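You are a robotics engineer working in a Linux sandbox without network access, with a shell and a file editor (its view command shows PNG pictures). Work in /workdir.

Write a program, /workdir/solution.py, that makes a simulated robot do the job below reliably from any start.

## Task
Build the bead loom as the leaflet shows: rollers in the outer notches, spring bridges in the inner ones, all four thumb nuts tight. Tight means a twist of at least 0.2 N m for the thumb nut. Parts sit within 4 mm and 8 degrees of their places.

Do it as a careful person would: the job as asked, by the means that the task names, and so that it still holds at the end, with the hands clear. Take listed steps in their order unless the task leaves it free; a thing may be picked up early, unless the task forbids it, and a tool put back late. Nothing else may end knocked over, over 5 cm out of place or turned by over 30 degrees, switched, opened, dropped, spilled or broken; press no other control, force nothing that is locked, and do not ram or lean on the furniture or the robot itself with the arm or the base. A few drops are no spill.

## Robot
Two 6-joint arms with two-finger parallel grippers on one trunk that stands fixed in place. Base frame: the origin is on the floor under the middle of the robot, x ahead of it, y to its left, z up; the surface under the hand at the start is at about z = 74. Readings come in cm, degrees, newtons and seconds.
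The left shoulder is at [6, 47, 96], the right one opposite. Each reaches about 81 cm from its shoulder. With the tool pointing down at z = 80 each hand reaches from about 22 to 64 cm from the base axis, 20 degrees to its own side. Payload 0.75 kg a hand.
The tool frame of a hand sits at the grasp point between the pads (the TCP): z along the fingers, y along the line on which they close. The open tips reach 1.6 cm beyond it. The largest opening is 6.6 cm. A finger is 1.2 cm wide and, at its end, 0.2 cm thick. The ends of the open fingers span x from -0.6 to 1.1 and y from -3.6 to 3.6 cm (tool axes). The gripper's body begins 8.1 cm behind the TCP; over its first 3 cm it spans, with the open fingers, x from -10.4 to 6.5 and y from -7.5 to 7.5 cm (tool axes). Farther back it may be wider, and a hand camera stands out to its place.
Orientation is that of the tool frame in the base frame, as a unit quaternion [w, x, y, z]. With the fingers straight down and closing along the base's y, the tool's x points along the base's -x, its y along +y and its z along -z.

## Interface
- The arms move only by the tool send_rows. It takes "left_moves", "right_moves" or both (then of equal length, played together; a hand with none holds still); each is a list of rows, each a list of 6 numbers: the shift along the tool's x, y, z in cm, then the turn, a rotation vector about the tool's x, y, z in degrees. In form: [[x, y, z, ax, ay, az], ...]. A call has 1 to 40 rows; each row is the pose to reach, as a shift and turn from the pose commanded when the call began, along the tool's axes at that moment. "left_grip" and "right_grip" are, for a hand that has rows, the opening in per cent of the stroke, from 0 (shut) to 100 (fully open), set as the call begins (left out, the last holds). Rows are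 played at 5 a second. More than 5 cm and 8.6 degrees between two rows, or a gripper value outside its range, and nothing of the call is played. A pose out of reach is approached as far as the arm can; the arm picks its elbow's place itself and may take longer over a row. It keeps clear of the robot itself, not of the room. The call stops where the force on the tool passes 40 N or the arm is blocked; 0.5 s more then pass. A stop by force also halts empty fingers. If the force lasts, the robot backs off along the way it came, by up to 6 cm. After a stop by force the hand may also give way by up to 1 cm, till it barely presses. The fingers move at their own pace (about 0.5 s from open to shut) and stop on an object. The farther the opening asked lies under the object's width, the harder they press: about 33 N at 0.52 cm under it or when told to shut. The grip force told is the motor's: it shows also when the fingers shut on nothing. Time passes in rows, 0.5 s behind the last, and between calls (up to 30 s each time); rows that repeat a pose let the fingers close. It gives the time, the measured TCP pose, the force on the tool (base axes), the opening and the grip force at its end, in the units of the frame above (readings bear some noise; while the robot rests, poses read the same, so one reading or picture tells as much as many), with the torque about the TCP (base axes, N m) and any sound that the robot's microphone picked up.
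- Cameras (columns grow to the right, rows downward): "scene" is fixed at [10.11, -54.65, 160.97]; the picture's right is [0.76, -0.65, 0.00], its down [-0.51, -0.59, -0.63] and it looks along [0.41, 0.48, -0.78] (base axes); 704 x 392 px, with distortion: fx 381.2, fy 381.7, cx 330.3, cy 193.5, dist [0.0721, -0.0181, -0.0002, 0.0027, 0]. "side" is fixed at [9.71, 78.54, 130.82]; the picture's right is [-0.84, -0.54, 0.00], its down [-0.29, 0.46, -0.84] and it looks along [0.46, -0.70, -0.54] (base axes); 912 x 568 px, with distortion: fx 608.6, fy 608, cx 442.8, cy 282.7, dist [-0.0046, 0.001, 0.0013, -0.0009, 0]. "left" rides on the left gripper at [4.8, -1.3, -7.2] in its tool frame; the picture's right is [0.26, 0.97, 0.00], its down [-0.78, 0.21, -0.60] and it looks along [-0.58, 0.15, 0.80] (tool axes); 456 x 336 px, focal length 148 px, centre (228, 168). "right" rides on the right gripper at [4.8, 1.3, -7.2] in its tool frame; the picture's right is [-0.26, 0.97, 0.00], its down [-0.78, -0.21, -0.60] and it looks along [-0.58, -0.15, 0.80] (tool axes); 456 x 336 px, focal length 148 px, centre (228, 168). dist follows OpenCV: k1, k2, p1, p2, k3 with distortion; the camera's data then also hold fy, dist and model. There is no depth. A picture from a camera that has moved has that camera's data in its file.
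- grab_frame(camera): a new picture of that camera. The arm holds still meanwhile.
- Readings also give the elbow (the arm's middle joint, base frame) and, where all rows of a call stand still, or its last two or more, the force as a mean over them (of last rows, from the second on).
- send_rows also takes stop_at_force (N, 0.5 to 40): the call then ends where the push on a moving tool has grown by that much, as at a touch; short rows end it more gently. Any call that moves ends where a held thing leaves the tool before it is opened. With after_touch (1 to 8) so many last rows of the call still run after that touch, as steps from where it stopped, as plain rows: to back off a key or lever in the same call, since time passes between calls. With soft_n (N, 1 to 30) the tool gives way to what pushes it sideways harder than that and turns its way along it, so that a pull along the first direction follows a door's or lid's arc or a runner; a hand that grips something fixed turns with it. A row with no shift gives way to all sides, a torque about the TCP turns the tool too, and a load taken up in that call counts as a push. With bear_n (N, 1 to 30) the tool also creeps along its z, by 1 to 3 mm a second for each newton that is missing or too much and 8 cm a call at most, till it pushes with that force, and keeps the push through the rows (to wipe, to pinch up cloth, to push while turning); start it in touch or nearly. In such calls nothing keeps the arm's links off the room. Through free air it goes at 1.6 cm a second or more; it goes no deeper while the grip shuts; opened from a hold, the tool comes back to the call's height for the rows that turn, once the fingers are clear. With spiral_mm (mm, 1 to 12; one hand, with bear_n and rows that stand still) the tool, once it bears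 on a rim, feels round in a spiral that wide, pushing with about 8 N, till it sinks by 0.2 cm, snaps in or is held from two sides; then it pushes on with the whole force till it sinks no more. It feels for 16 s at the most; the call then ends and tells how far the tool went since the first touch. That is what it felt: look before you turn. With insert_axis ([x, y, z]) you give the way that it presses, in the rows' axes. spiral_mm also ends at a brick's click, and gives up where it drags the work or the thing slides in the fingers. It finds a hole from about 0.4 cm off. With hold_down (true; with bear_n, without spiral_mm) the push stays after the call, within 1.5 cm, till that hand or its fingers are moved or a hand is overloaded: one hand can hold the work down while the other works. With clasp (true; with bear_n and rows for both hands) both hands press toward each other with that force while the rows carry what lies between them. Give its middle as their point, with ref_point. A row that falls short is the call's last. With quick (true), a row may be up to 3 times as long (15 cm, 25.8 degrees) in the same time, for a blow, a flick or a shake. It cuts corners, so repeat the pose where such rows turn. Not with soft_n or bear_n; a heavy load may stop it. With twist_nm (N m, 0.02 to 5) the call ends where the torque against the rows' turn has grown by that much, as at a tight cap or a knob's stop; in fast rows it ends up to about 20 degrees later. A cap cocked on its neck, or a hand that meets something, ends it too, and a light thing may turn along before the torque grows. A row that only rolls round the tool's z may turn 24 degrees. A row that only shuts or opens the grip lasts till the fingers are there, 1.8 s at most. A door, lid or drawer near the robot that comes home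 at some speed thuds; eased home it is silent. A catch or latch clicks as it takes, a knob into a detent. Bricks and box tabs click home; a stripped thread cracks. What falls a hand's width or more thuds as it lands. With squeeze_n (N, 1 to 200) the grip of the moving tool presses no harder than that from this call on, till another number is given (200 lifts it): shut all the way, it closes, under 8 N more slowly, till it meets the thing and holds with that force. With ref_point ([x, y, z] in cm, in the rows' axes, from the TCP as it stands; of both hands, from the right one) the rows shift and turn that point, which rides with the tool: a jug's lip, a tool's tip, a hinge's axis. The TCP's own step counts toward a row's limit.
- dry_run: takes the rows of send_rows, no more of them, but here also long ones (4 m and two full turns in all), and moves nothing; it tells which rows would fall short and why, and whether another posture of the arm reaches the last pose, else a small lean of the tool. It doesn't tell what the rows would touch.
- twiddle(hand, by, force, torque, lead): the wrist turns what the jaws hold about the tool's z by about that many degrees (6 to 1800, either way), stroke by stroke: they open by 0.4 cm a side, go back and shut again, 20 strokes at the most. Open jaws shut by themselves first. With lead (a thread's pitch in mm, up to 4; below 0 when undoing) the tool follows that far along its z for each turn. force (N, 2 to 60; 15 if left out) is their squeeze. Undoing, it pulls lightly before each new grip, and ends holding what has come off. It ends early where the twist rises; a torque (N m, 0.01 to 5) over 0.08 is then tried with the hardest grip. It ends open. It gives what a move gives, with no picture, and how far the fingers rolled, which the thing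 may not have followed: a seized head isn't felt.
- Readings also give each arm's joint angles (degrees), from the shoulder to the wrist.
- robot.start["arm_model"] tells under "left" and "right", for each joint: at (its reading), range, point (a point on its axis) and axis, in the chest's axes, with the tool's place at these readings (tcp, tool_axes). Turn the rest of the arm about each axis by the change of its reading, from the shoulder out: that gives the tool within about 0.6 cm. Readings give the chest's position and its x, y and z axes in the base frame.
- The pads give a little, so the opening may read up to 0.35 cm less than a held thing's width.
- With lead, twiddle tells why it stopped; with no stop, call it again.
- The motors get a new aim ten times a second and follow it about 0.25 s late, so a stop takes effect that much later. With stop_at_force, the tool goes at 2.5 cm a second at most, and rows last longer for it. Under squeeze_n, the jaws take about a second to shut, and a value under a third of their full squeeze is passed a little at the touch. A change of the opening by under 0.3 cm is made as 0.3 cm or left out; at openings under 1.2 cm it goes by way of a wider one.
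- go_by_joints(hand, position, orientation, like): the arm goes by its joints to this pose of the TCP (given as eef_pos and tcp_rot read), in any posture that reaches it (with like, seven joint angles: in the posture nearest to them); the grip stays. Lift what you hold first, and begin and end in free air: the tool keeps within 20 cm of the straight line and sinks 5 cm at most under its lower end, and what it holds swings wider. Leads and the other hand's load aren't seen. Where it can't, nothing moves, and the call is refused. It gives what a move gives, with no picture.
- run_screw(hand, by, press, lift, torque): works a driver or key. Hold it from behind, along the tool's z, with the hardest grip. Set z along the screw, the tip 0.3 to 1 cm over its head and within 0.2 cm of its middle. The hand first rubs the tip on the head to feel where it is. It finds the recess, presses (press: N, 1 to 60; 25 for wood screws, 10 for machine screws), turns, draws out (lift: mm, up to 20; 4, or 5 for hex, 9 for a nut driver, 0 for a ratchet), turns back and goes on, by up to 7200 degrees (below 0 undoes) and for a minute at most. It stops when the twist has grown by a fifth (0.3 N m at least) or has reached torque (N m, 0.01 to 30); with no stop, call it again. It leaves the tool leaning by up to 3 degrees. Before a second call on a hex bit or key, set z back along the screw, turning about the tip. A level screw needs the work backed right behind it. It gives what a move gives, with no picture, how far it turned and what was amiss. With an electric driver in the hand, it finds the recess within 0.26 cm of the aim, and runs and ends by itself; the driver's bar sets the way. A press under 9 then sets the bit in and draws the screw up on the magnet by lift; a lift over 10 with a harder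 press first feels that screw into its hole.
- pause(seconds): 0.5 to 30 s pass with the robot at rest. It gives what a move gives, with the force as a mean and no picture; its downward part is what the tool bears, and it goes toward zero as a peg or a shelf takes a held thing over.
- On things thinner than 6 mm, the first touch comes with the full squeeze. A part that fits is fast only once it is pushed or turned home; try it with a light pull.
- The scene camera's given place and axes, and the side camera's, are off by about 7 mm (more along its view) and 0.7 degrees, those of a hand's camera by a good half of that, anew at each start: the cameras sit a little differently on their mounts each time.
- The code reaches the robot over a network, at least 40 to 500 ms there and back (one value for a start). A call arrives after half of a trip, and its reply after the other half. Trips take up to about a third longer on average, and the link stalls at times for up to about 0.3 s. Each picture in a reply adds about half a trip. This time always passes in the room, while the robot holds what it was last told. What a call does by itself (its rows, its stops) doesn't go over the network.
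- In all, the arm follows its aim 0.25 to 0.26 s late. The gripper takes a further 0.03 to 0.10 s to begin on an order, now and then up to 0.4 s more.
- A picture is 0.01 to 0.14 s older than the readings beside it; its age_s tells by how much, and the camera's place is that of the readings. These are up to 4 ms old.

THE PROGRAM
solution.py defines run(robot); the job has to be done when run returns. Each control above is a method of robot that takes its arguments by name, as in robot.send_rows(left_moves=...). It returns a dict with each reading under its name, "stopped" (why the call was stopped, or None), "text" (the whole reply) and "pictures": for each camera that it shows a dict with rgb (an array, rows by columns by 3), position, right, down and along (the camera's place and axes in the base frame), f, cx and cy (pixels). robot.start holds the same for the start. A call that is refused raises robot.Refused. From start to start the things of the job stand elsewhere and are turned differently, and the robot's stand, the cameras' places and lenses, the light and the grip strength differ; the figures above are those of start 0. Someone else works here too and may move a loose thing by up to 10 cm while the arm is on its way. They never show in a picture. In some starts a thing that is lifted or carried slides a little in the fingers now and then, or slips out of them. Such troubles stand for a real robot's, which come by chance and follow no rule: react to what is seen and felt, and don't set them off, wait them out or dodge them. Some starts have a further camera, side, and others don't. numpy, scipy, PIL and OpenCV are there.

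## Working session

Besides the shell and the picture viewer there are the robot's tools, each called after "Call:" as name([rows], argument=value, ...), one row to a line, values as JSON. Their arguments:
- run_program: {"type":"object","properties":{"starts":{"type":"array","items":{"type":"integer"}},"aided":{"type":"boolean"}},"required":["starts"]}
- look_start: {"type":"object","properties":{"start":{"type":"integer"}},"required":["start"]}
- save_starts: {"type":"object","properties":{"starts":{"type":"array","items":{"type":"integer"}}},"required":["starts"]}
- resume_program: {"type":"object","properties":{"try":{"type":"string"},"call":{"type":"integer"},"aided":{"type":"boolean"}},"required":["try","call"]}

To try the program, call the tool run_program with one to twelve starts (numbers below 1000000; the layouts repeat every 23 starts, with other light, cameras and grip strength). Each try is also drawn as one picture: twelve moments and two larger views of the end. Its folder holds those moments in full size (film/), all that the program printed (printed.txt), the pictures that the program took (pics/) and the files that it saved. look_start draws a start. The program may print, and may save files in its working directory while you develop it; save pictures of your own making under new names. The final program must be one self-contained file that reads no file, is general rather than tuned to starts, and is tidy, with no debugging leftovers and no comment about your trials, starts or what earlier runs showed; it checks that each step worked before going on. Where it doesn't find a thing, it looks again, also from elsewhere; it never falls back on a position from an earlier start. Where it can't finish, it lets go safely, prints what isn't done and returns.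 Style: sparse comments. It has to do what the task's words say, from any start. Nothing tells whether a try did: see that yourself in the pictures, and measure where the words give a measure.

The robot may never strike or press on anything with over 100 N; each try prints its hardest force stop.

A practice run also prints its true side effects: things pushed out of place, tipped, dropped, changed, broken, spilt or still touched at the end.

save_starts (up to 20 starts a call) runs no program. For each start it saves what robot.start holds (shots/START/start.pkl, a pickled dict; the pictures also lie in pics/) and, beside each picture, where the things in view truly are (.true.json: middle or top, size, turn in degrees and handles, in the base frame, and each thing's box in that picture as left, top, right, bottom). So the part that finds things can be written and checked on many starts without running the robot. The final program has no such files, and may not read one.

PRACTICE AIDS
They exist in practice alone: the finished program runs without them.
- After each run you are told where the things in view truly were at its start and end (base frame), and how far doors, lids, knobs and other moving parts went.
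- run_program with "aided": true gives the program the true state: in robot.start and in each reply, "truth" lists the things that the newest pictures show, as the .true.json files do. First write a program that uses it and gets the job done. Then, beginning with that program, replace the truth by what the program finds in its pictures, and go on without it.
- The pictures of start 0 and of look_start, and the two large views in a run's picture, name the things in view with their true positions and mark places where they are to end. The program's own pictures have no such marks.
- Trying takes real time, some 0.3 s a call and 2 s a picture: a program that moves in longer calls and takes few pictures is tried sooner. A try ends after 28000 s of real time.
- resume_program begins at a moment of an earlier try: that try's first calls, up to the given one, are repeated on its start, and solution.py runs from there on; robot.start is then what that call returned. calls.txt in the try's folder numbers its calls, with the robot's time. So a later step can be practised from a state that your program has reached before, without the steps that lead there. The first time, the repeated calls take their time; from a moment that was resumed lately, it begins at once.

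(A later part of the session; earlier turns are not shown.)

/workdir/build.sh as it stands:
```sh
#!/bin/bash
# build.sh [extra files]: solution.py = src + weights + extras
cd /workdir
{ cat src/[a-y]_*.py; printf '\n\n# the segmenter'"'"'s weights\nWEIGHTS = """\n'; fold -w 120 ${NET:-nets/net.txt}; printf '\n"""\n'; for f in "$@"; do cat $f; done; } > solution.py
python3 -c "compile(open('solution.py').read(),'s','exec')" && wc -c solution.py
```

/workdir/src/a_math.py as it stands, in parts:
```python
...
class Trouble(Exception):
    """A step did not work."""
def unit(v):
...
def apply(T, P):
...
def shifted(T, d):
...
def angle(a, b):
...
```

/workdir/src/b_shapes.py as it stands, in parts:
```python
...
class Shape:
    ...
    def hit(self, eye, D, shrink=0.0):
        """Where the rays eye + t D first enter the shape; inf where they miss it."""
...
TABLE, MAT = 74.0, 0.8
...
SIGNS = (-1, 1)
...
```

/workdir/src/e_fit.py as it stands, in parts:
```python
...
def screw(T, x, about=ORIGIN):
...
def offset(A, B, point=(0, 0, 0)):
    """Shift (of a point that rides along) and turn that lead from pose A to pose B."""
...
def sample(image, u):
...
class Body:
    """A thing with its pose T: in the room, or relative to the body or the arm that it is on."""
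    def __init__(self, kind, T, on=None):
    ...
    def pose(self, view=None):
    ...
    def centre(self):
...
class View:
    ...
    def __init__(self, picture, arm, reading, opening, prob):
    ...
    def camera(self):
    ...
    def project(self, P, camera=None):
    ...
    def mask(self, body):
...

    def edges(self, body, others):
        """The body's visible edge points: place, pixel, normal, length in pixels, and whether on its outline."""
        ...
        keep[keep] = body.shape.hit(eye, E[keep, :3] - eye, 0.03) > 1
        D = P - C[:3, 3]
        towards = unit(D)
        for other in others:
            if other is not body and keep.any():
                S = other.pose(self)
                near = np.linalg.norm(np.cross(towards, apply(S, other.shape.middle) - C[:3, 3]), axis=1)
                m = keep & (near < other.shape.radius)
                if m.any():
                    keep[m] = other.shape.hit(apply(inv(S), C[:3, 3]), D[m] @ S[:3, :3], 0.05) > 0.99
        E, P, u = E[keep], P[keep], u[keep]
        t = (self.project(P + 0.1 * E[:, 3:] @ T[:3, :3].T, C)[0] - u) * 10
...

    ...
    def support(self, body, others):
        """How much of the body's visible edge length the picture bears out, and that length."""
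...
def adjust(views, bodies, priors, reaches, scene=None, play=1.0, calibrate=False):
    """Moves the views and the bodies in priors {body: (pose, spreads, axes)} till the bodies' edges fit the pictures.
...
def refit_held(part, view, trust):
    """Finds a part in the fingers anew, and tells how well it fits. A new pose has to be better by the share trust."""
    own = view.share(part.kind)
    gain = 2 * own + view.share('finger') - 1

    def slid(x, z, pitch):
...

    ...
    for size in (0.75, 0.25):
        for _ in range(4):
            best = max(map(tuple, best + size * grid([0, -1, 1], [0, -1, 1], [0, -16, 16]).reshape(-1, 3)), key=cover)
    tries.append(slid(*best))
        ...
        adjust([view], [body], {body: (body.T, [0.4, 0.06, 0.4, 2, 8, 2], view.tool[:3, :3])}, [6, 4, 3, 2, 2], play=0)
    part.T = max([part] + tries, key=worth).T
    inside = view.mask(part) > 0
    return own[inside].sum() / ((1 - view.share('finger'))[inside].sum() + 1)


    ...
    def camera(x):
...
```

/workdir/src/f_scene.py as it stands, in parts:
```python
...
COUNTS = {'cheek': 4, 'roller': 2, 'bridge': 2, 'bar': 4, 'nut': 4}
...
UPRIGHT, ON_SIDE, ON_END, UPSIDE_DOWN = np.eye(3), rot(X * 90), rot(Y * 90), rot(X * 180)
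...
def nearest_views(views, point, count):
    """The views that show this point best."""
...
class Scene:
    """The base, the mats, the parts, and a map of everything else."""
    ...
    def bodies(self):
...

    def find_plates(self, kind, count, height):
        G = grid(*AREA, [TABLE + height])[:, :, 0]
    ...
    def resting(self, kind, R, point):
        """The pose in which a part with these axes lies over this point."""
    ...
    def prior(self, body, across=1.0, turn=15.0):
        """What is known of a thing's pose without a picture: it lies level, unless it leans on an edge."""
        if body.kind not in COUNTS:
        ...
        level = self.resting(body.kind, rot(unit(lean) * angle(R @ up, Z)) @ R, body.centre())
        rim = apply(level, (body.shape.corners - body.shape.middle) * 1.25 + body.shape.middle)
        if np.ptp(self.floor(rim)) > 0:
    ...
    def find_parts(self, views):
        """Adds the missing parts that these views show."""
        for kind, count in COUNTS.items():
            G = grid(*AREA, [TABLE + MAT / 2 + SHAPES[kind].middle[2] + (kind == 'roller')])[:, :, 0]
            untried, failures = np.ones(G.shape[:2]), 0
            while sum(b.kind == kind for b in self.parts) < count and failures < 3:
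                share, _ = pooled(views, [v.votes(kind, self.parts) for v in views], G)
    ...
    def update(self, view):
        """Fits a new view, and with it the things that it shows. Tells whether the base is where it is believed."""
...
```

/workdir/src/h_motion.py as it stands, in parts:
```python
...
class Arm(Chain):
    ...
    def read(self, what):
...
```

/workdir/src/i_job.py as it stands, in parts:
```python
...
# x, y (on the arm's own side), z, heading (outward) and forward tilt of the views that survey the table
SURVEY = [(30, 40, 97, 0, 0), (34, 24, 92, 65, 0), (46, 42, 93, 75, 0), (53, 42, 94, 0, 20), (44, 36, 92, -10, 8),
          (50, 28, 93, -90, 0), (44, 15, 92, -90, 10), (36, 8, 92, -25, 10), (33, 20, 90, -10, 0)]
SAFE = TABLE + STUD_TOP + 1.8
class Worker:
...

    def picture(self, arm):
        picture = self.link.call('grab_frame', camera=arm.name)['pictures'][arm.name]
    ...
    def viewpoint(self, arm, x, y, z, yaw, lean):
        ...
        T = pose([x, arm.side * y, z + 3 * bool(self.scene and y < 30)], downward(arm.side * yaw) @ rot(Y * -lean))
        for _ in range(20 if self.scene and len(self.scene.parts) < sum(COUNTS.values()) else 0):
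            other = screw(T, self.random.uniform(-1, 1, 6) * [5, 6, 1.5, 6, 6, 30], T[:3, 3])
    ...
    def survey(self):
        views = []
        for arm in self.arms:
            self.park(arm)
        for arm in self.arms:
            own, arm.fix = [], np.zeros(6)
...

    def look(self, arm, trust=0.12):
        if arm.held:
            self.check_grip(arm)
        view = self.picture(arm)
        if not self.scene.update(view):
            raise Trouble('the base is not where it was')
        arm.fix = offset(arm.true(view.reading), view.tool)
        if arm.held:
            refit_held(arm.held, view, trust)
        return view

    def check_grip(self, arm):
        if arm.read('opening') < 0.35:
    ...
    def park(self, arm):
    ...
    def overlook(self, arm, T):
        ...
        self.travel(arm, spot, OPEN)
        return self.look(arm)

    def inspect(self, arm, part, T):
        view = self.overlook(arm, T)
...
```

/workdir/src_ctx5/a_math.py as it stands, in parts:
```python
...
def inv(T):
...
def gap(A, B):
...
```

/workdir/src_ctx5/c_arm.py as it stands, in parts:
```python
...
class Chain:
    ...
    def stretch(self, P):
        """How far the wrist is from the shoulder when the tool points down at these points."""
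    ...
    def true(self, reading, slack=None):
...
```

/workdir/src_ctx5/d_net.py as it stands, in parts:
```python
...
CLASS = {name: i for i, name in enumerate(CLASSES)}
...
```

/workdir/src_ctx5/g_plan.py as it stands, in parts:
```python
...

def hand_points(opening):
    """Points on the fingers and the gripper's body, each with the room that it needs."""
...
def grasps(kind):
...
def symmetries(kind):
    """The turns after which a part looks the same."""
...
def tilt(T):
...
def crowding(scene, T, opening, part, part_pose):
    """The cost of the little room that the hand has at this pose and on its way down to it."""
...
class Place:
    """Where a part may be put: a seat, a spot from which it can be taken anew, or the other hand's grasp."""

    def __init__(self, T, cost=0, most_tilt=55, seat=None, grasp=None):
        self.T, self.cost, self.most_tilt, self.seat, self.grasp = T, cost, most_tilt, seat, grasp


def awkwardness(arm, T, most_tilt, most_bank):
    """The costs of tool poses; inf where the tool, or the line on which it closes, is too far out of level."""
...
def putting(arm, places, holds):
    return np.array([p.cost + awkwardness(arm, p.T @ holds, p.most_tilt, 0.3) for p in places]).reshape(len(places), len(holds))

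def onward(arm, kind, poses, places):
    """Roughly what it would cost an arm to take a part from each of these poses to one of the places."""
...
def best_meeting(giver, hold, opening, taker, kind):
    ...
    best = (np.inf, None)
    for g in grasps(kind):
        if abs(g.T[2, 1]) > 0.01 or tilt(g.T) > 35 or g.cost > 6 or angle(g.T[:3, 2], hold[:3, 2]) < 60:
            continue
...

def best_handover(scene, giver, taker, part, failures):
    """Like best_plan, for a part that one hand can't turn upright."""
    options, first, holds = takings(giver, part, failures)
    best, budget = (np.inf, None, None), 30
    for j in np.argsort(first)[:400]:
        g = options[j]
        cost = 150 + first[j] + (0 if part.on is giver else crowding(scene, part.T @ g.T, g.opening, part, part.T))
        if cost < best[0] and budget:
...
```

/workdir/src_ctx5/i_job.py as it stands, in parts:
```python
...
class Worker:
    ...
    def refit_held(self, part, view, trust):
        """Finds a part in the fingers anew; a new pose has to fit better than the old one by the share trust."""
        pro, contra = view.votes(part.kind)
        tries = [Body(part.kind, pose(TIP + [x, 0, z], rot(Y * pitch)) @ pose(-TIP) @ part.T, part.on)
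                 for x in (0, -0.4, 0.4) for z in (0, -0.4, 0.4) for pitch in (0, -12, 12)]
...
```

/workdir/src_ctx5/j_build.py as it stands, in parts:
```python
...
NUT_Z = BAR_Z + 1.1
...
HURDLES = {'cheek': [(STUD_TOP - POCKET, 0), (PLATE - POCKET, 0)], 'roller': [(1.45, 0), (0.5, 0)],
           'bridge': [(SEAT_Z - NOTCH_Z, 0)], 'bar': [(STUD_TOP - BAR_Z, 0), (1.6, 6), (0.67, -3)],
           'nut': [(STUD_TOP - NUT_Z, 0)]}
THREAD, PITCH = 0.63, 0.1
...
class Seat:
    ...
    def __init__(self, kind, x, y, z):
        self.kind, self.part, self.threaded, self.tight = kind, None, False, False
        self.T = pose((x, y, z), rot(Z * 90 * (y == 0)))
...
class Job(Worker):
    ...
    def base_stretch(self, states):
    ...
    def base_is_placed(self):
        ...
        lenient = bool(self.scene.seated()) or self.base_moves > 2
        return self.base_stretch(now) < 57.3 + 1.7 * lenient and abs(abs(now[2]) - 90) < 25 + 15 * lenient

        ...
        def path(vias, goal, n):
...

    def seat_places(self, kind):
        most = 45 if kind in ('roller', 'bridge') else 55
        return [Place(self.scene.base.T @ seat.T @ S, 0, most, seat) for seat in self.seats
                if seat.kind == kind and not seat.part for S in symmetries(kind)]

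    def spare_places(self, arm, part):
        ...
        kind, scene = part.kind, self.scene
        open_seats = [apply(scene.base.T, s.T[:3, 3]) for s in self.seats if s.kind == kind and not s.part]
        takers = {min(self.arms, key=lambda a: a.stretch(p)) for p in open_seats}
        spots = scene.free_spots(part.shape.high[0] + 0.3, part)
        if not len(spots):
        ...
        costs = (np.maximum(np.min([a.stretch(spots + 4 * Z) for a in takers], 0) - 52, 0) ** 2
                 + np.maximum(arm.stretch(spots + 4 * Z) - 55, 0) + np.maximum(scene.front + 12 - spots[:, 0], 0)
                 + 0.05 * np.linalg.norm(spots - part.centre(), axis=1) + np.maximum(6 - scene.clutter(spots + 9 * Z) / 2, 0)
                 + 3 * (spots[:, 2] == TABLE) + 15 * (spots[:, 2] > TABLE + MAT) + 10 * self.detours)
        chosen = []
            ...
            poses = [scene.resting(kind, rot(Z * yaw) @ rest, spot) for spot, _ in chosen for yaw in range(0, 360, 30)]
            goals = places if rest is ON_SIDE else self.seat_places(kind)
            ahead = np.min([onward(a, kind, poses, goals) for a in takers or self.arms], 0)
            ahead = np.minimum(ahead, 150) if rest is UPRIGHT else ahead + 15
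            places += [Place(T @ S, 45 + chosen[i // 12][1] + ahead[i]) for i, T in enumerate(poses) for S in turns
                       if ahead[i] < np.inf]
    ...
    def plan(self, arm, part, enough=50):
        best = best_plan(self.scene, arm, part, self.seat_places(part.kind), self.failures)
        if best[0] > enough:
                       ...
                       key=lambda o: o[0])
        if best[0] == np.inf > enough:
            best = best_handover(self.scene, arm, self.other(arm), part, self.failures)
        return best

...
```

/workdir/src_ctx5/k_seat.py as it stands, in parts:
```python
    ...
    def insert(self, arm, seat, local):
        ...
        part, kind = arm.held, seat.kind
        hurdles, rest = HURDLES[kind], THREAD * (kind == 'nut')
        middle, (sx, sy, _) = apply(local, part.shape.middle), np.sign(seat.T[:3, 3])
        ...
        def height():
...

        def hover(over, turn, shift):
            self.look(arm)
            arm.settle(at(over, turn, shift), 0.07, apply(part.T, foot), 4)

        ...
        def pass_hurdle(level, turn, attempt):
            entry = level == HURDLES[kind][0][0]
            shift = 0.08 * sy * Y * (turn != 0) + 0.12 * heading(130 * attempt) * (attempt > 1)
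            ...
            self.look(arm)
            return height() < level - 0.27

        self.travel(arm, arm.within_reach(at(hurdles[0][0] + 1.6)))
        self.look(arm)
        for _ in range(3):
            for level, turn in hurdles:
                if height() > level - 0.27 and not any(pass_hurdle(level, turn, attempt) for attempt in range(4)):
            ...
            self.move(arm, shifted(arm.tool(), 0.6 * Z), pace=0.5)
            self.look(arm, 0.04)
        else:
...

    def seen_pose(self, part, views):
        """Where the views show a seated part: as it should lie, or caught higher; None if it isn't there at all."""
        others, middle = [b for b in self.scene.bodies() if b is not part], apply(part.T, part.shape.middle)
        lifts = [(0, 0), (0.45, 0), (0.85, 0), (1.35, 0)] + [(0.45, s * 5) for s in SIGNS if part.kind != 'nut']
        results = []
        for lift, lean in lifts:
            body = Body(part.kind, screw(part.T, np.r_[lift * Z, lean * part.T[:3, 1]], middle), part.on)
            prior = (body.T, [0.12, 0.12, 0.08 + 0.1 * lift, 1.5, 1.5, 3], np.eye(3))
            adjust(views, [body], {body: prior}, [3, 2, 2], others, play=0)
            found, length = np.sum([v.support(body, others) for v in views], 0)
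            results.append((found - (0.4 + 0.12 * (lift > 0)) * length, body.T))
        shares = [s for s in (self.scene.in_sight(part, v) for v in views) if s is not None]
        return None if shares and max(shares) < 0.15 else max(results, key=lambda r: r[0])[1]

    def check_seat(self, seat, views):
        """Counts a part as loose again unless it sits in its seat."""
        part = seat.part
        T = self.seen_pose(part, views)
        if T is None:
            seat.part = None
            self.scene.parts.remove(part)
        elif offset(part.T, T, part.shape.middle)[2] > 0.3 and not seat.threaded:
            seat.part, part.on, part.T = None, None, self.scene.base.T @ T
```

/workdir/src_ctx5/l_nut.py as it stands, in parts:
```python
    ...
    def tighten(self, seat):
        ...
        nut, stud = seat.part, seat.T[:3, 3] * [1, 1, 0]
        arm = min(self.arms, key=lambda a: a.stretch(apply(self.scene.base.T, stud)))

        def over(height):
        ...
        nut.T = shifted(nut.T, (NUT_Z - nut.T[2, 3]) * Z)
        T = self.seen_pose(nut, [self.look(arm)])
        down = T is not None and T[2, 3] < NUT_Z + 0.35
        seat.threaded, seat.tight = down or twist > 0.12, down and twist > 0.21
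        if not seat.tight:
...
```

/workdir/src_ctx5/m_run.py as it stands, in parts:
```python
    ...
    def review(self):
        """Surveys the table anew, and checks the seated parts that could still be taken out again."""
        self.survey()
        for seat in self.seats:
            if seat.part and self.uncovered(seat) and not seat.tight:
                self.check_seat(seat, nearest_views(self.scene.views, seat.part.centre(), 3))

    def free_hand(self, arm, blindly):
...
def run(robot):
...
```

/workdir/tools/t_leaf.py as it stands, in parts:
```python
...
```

```bash
cd /workdir && PYTHONPATH=tools python3 - <<'E'
from ed import *
sub('src/e_fit.py',
('''    def edges(self, body, others):''','''    def shows(self, P, others):
        """Which of these points lie in the picture with none of the bodies before them."""
        C = self.camera()
        keep, D = self.inside(*self.project(P, C)), P - C[:3, 3]
        towards = unit(D)
        for other in others if keep.any() else ():
            S = other.pose(self)
            near = np.linalg.norm(np.cross(towards, apply(S, other.shape.middle) - C[:3, 3]), axis=1)
            m = keep & (near < other.shape.radius)
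            if m.any():
                keep[m] = other.shape.hit(apply(inv(S), C[:3, 3]), D[m] @ S[:3, :3], 0.05) > 0.99
        return keep

    def fill(self, body, others):
        """How much of the body the picture shows as a thing of its kind, and how much of it is in sight."""
        P = apply(body.pose(self), body.shape.filling)
        u = self.project(P)[0][None]
        free = self.shows(P, [b for b in others if b is not body]) * sample(self.clear, u)
        return (free * sample(self.levels[CLASS[body.kind]], u) / 255).mean(), free.mean()

    def edges(self, body, others):'''),
('''        D = P - C[:3, 3]
        towards = unit(D)
        for other in others:
            if other is not body and keep.any():
                S = other.pose(self)
                near = np.linalg.norm(np.cross(towards, apply(S, other.shape.middle) - C[:3, 3]), axis=1)
                m = keep & (near < other.shape.radius)
                if m.any():
                    keep[m] = other.shape.hit(apply(inv(S), C[:3, 3]), D[m] @ S[:3, :3], 0.05) > 0.99
''','''        keep[keep] = self.shows(P[keep], [b for b in others if b is not body])
'''),
('''    """Finds a part in the fingers anew, and tells how well it fits. A new pose has to be better by the share trust."""
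    own = view.share(part.kind)
    gain = 2 * own + view.share('finger') - 1
''','''    """Finds a part in the fingers anew; a new pose has to fit better than the old one by the share trust."""
    gain = 2 * view.share(part.kind) + view.share('finger') - 1
'''),
('''    part.T = max([part] + tries, key=worth).T
    inside = view.mask(part) > 0
    return own[inside].sum() / ((1 - view.share('finger'))[inside].sum() + 1)
''','''    part.T = max([part] + [b for b in tries if np.dot(view.fill(b, []), (1, -0.35)) > 0], key=worth).T
'''))

sub('src/f_scene.py',
('''        rim = apply(level,''','''        if body.T[2, 3] > level[2, 3] + 1.8:
            return body.T, [0.3, 0.3, 0.2, 4, 4, 6], np.eye(3)
        rim = apply(level,'''),
("it lies level, unless it leans on an edge.","it lies level, unless it is perched or leans on an edge."),
("What is known of a thing's pose without a picture:","What is known of a pose without a picture:"))

sub('src/g_plan.py',
('''    def __init__(self, T, cost=0, most_tilt=55, seat=None, grasp=None):
        self.T, self.cost, self.most_tilt, self.seat, self.grasp = T, cost, most_tilt, seat, grasp
''','''    def __init__(self, T, cost=0, seat=None, grasp=None):
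        self.T, self.cost, self.seat, self.grasp = T, cost, seat, grasp

    def costs(self, arm, holds):
        """What it costs an arm to put a part here in each of these holds."""
        costs = awkwardness(arm, self.T @ holds, 55, 0.3)
        if self.seat:
            over = awkwardness(arm, shifted(self.T, (self.seat.hurdles[0][0] + 0.8) * Z) @ holds, 50, 0.3)
            costs = np.maximum(costs, over) + 0.06 * np.maximum(tilt(self.T @ holds) - 15, 0) ** 2
        return self.cost + costs
'''),
("np.array([p.cost + awkwardness(arm, p.T @ holds, p.most_tilt, 0.3) for p in places])","np.array([p.costs(arm, holds) for p in places])"),
("""    for j in np.argsort(first)[:400]:
        g = options[j]
        cost = 150 + first[j]""","""    first = np.where(tilt(holds) > 55, first, np.inf)
    for j in np.argsort(first)[:400]:
        g = options[j]
        cost = HANDOVER + first[j]"""),
("def hand_points(opening):","HANDOVER = 70\n\n\ndef hand_points(opening):"))

sub('src/i_job.py',
("SURVEY = [(30, 40, 97, 0, 0), (34, 24, 92, 65, 0), (46, 42, 93, 75, 0), (53, 42, 94, 0, 20), (44, 36, 92, -10, 8),\n          (50,",
 "SURVEY = [(30, 40, 97, 0, 0), (34, 24, 92, 65, 0), (33, 50, 92, 70, 0), (46, 42, 93, 75, 0), (53, 42, 94, 0, 20),\n          (44, 36, 92, -10, 8), (50,"),
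('''        view = self.picture(arm)
        if not self.scene.update(view):
            raise Trouble('the base is not where it was')
        arm.fix = offset(arm.true(view.reading), view.tool)
        if arm.held:
            refit_held(arm.held, view, trust)
        return view
''','''        view = self.picture(arm)
        if arm.held:
            refit_held(arm.held, view, trust)
        if self.scene.update(view):
            arm.fix = offset(arm.true(view.reading), view.tool)
        elif need_base:
            raise Trouble('the base is not where it was')
        return view
'''),
("def look(self, arm, trust=0.12):","def look(self, arm, trust=0.12, need_base=True):"),
('''        self.check_grip(arm)
        view = self.picture(arm)
        if self.scene.update(view):
            arm.fix = offset(arm.true(view.reading), view.tool)
        refit_held(part, view, 0.06)
''','''        self.look(arm, 0.06, need_base=False)
'''),
('''        views = []
        for arm in self.arms:
            self.park(arm)
''','''        views = self.scene.views if self.scene else []
        views.clear()
        for arm in self.arms:
            self.park(arm)
'''),
('''    def picture(self, arm):''','''    def nearest_arm(self, point):
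        return min(self.arms, key=lambda a: a.stretch(point))

    def picture(self, arm):'''))

sub('src/j_build.py',
("self.kind, self.part, self.threaded, self.tight = kind, None, False, False","self.kind, self.hurdles, self.rest = kind, HURDLES[kind], THREAD * (kind == 'nut')\n        self.part, self.threaded, self.tight = None, False, False"),
("        return self.base_stretch(now) < 57.3 + 1.7 * lenient and abs(abs(now[2]) - 90) < 25 + 15 * lenient",
 "        return (self.base_stretch(now) < 57.3 + 1.7 * lenient and abs(abs(now[2]) - 90) < 25 + 15 * lenient\n                and now[0] > self.scene.front + 4)"),
('''    def seat_places(self, kind):
        most = 45 if kind in ('roller', 'bridge') else 55
        return [Place(self.scene.base.T @ seat.T @ S, 0, most, seat) for seat in self.seats
                if seat.kind == kind and not seat.part for S in symmetries(kind)]
''','''    def open_seats(self, kind):
        return [seat for seat in self.seats if seat.kind == kind and not seat.part]

    def owner(self, seat):
        return self.nearest_arm(apply(self.scene.base.T, seat.T[:3, 3]))

    def seat_places(self, arm, kind):
        return [Place(self.scene.base.T @ seat.T @ S, 35 * (self.owner(seat) is not arm), seat)
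                for seat in self.open_seats(kind) for S in symmetries(kind)]
'''),
('''        open_seats = [apply(scene.base.T, s.T[:3, 3]) for s in self.seats if s.kind == kind and not s.part]
        takers = {min(self.arms, key=lambda a: a.stretch(p)) for p in open_seats}
''','''        takers = {self.owner(seat) for seat in self.open_seats(kind)} or {arm}
'''),
('''                 + np.maximum(arm.stretch(spots + 4 * Z) - 55, 0) + np.maximum(scene.front + 12 - spots[:, 0], 0)
''','''                 + np.maximum(arm.stretch(spots + 4 * Z) - 52, 0) ** 2 + 2 * np.maximum(scene.front + 14 - spots[:, 0], 0)
'''),
("15 * (spots[:, 2] > TABLE + MAT) + 10 * self.detours)","40 * (spots[:, 2] > TABLE + MAT) + 10 * self.detours\n                 + self.random.uniform(0, 3 * self.detours, len(spots)))"),
("        for _ in range(4):\n            chosen","        for _ in range(5):\n            chosen"),
('''            goals = places if rest is ON_SIDE else self.seat_places(kind)
            ahead = np.min([onward(a, kind, poses, goals) for a in takers or self.arms], 0)
            ahead = np.minimum(ahead, 150) if rest is UPRIGHT else ahead + 15
''','''            ahead = np.min([onward(a, kind, poses, places if rest is ON_SIDE else self.seat_places(a, kind))
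                            for a in takers], 0)
            ahead = np.minimum(ahead, 150) if rest is UPRIGHT else ahead + 15
'''),
("self.seat_places(part.kind), self.failures)","self.seat_places(arm, part.kind), self.failures)"),
('''        if best[0] == np.inf > enough:
            best = best_handover(self.scene, arm, self.other(arm), part, self.failures)
''','''        if best[0] > max(enough, HANDOVER):
            best = min(best, best_handover(self.scene, arm, self.other(arm), part, self.failures), key=lambda o: o[0])
'''))

sub('src/k_seat.py',
("hurdles, rest = HURDLES[kind], THREAD * (kind == 'nut')","hurdles, rest, planned = seat.hurdles, seat.rest, part.T"),
("            entry = level == HURDLES[kind][0][0]","            entry = level == hurdles[0][0]"),
('''        def hover(over, turn, shift):
            self.look(arm)
''','''        def look(trust=0.12):
            self.look(arm, trust)
            slide, swing = gap(inv(planned), inv(part.T))
            if swing > 25 or slide > 0.8 and crowding(self.scene, at(0), arm.read('opening'), part, at(0) @ part.T) > 99:
                raise Trouble(f'the {kind} has shifted in the fingers')

        def hover(over, turn, shift):
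            look()
'''),
('''            self.look(arm)
            return height() < level - 0.27
''','''            look()
            return height() < level - 0.27
'''),
('''        self.look(arm)
        for _ in range(3):''','''        look()
        for _ in range(3):'''),
('''            self.look(arm)
            error =''','''            look()
            error ='''),
("            self.look(arm, 0.04)","            look(0.04)"))
s=open('src/k_seat.py').read()
a=s.index("    def seen_pose(")
s=s[:a]+'''    def seen_pose(self, part, views):
        """Where the views show a seated part, as it should lie or caught higher, and the share of it that is there."""
        others, middle = [b for b in self.scene.bodies() if b is not part], apply(part.T, part.shape.middle)
        guesses = [(lift, 0, 0) for lift in (0, 0.45, 0.85, 1.35)] + [(0.45, 5 * s, 0) for s in SIGNS if part.kind != 'nut']
        guesses += [(0.55, 0, s * turn) for s in SIGNS for turn in (10, 22, 40, 70) if part.kind in ('bar', 'cheek')]
        results = []
        for lift, lean, turn in guesses:
            body = Body(part.kind, screw(part.T, np.r_[lift * Z, lean * part.T[:3, 1] + turn * Z], middle), part.on)
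            prior = (body.T, [0.12, 0.12, 0.08 + 0.1 * lift, 1.5 + 2 * bool(turn), 1.5 + 2 * bool(turn), 3 + 3 * bool(turn)],
                     np.eye(3))
            adjust(views, [body], {body: prior}, [3 + 3 * bool(turn), 3, 2], others, play=0)
            found, length = np.sum([v.support(body, others) for v in views], 0)
            there, visible = np.sum([v.fill(body, others) for v in views], 0)
            share = (there + 0.3 * 0.05) / (visible + 0.05)
            results.append((found + (0.3 * share - 0.65 - 0.12 * (lift > 0)) * length, body.T, share))
        return max(results, key=lambda r: r[0])[1:]

    def check_seat(self, seat, views, least=0.12):
        """Counts a part as loose again unless it sits in its seat."""
        part = seat.part
        T, share = self.seen_pose(part, views)
        if share < least:
            seat.part = None
            self.scene.parts.remove(part)
        elif offset(part.T, T, part.shape.middle)[2] > 0.3 and not seat.threaded:
            seat.part, part.on, part.T = None, None, self.scene.base.T @ T
'''
open('src/k_seat.py','w').write(s)
sub('src/l_nut.py',
("        arm = min(self.arms, key=lambda a: a.stretch(apply(self.scene.base.T, stud)))\n","        arm = self.owner(seat)\n"),
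('''        T = self.seen_pose(nut, [self.look(arm)])
        down = T is not None and T[2, 3] < NUT_Z + 0.35
''','''        T, share = self.seen_pose(nut, [self.look(arm)])
        down = share > 0.12 and T[2, 3] < NUT_Z + 0.35
'''))
sub('src/m_run.py',
('''        """Surveys the table anew, and checks the seated parts that could still be taken out again."""
        self.survey()
        for seat in self.seats:
            if seat.part and self.uncovered(seat) and not seat.tight:
                self.check_seat(seat, nearest_views(self.scene.views, seat.part.centre(), 3))
''','''        """Surveys the table anew, checks the parts that could still be taken out, and seeks lost ones on their seats."""
        self.survey()
        scene, kind = self.scene, self.next_seat().kind
        for seat in self.seats:
            views = nearest_views(scene.views, apply(scene.base.T, seat.T[:3, 3]), 3)
            if seat.part and self.uncovered(seat) and not seat.tight:
                self.check_seat(seat, views)
            elif seat in self.open_seats(kind) and scene.lacks(kind):
                seat.part = Body(kind, shifted(seat.T, seat.rest * Z), scene.base)
                scene.parts.append(seat.part)
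                self.check_seat(seat, views, 0.5)
'''))
sub('src/f_scene.py',
("    def find_plates(","    def lacks(self, kind):\n        return sum(b.kind == kind for b in self.parts) < COUNTS[kind]\n\n    def find_plates("),
("        for kind, count in COUNTS.items():","        for kind in COUNTS:"),
("while sum(b.kind == kind for b in self.parts) < count and failures < 3:","while self.lacks(kind) and failures < 3:"))
sub('src/i_job.py',("self.scene and len(self.scene.parts) < sum(COUNTS.values())","self.scene and any(map(self.scene.lacks, COUNTS))"))
E
grep -n "18" tools/t_crowd.py tools/t_leaf.py tools/t_scene.py tools/t_plan.py | cut -c1-150; cat tools/resume.py | cut -c1-300
```

```text
tools/t_crowd.py:2:log=load('../runs/'+sys.argv[1]);J=job_of(log);k=int(sys.argv[2]);es=[e for e in log if e.get('survey')][18*k:18*k+18];S=scene_of(J
tools/t_leaf.py:4:    log=load(d);J=job_of(log);es=[e for e in log if e.get('survey')][:18]
tools/t_scene.py:10:    i=0 if k=='roller' else 2;t=angle(A[:3,i],B[:3,i]);t=min(t,180-t) if k in('roller','bar') else t;y=angle(A[:3,0],B[:3,0])
tools/t_scene.py:11:    return t,(0 if k=='nut' else min(y,180-y))
tools/t_plan.py:3:    log=load(d);J=job_of(log);S=scene_of(J,log[:18]);t=time.time()
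"""resume.py run n : writes exp/resume.py"""
import pickle,sys,base64
c=pickle.load(open('/workdir/runs/'+sys.argv[1]+'/check.pkl','rb'));n=int(sys.argv[2])
open('/workdir/exp/resume.py','w').write('\nRESUME=(%d,%r)\n'%(n,base64.b85encode(c[n]).decode()))
```

```bash
cd /workdir/tools; cat > /tmp/m.py <<'E'
import sys;sys.path.insert(0,'/workdir/tools')
from off import *
import cProfile,pstats
log=load('../runs/015_start12')[:18]
J=job_of(log);V=[view_of(J,e,False) for e in log]
cProfile.run('J.scene=Scene(V)','/tmp/p');pstats.Stats('/tmp/p').sort_stats('cumtime').print_stats(22)
b=[b for b in J.scene.parts if b.kind=='nut'][0];b.T=J.scene.resting('nut',ON_END,b.centre());grasps('nut')
cProfile.run('[J.plan(a,b)[0] for a in J.arms]','/tmp/p');pstats.Stats('/tmp/p').sort_stats('cumtime').print_stats(14)
E
python3 /tmp/m.py | grep -E "^ +[0-9]" | cut -c1-40,46-130
```

```text
         7401818 function calls (7401748itive calls) in 26.561 seconds
        1    0.000    0.000   26.561   2 {built-in method builtins.exec}
        1    0.000    0.000   26.561   2 <string>:1(<module>)
        1    0.002    0.002   26.561   2 /workdir/src/f_scene.py:39(__init__)
        1    0.045    0.045   16.002   1 /workdir/src/f_scene.py:168(find_parts)
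      299    0.408    0.001   15.111     /workdir/src/e_fit.py:175(adjust)
     3388    0.757    0.000   12.680     /workdir/src/e_fit.py:142(match)
       16    1.061    0.066   11.737     /workdir/src/f_scene.py:132(locate)
     3388    0.509    0.000    9.786     /workdir/src/e_fit.py:124(edges)
        2    0.003    0.002    8.711     /workdir/src/f_scene.py:114(calibrate)
       36    0.556    0.015    4.972     /workdir/src/f_scene.py:17(pooled)
     3388    0.408    0.000    4.939     /workdir/src/e_fit.py:104(shows)
   223314    4.102    0.000    4.102     {method 'reduce' of 'numpy.ufunc' objects}
    10649    1.438    0.000    2.669     /workdir/src/b_shapes.py:63(hit)
    22835    1.050    0.000    2.140     /workdir/src/e_fit.py:79(project)
       70    0.177    0.003    1.783     /workdir/src/f_scene.py:119(judge)
      368    0.426    0.001    1.782     /workdir/src/e_fit.py:97(votes)
     3888    0.104    0.000    1.726     /workdir/src/c_arm.py:65(true)
     7504    0.450    0.000    1.634     /workdir/src/e_fit.py:83(inside)
    12131    0.052    0.000    1.556     /workdir/src/e_fit.py:26(sample)
         17944605 function calls in 41.7conds
        1    0.000    0.000   41.768   4 {built-in method builtins.exec}
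        1    0.000    0.000   41.767   4 <string>:1(<module>)
        2    0.000    0.000   41.767   2 h-y:565(plan)
        2    0.007    0.003   39.991   1 /workdir/src/g_plan.py:178(best_handover)
       30    0.619    0.021   37.697     /workdir/src/g_plan.py:160(best_meeting)
     9392    4.423    0.000   29.893     /workdir/src/g_plan.py:20(hand_gap)
    19311    1.519    0.000   18.870     /workdir/src/g_plan.py:8(hand_points)
   135178    0.577    0.000   10.680     /workdir/src/a_math.py:77(grid)
     9392    6.036    0.001    6.036     {built-in method scipy.spatial._distance_pybind.cdist_euclidean}
```

```bash
cd /workdir && PYTHONPATH=tools python3 - <<'E'
from ed import *
sub('src/g_plan.py',
("def hand_points(opening):","@functools.lru_cache(64)\ndef hand_points(opening):"),
("def best_handover(scene, giver, taker, part, failures):","def best_handover(scene, giver, taker, part, failures, best):"),
('"""Like best_plan, for a part that one hand can\'t turn upright."""','"""Improves on the best plan so far, if it can, by passing a part that isn\'t upright to the other hand."""'),
("    best, budget = (np.inf, None, None), 30\n    first = np.where(tilt(holds) > 55, first, np.inf)\n","    first, budget = np.where(tilt(holds) > 55, first, np.inf), 30\n"),
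("    for g in grasps(kind):\n        if abs(g.T[2, 1]) > 0.01 or tilt(g.T) > 35 or g.cost > 6 or angle(g.T[:3, 2], hold[:3, 2]) < 60:",
 "    for g in grasps(kind):\n        if abs(g.T[2, 1]) > 0.01 or g.T[2, 2] > -0.8 or g.cost > 6 or g.T[:3, 2] @ hold[:3, 2] > 0.501:"))
sub('src/j_build.py',("best = min(best, best_handover(self.scene, arm, self.other(arm), part, self.failures), key=lambda o: o[0])","best = best_handover(self.scene, arm, self.other(arm), part, self.failures, best)"))
E
./build.sh exp/dev.py; cd tools; python3 /tmp/m.py | grep -E "function calls"; cat > /tmp/m2.py <<'E'
import sys;sys.path.insert(0,'/workdir/tools')
from off import *
log=load('../runs/015_start12');J=job_of(log);es=[e for e in log if e.get('survey')][36:54];S=scene_of(J,es)
J.survey=lambda:0;s=J.seats[[bool(s.part) for s in J.seats].index(True)];S.parts.remove(s.part);s.part=None
old=Job.seen_pose
def sp(s,p,v):
    T,sh=old(s,p,v);print(p.kind,offset(p.T,T,p.shape.middle),sh);return T,sh
Job.seen_pose=sp;t=time.time();J.review();print([bool(s.part) for s in J.seats],time.time()-t)
E
python3 /tmp/m2.py
```

```text
205896 solution.py
         7401818 function calls (7401748 primitive calls) in 25.472 seconds
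         4172477 function calls in 20.346 seconds
cheek [ 0.04 -0.02  0.02  1.76  0.5  -0.65] 0.012133635
cheek [-0.02  0.03 -0.01  0.78  0.13  0.06] 0.9235408
cheek [-0.03  0.02 -0.07  0.41  0.28 -0.32] 0.88187736
cheek [ 0.01 -0.   -0.03  0.8   0.33 -0.37] 0.9095126
[False, True, True, True, False, False, False, False, False, False, False, False, False, False, False, False] 3.5783851146698
```

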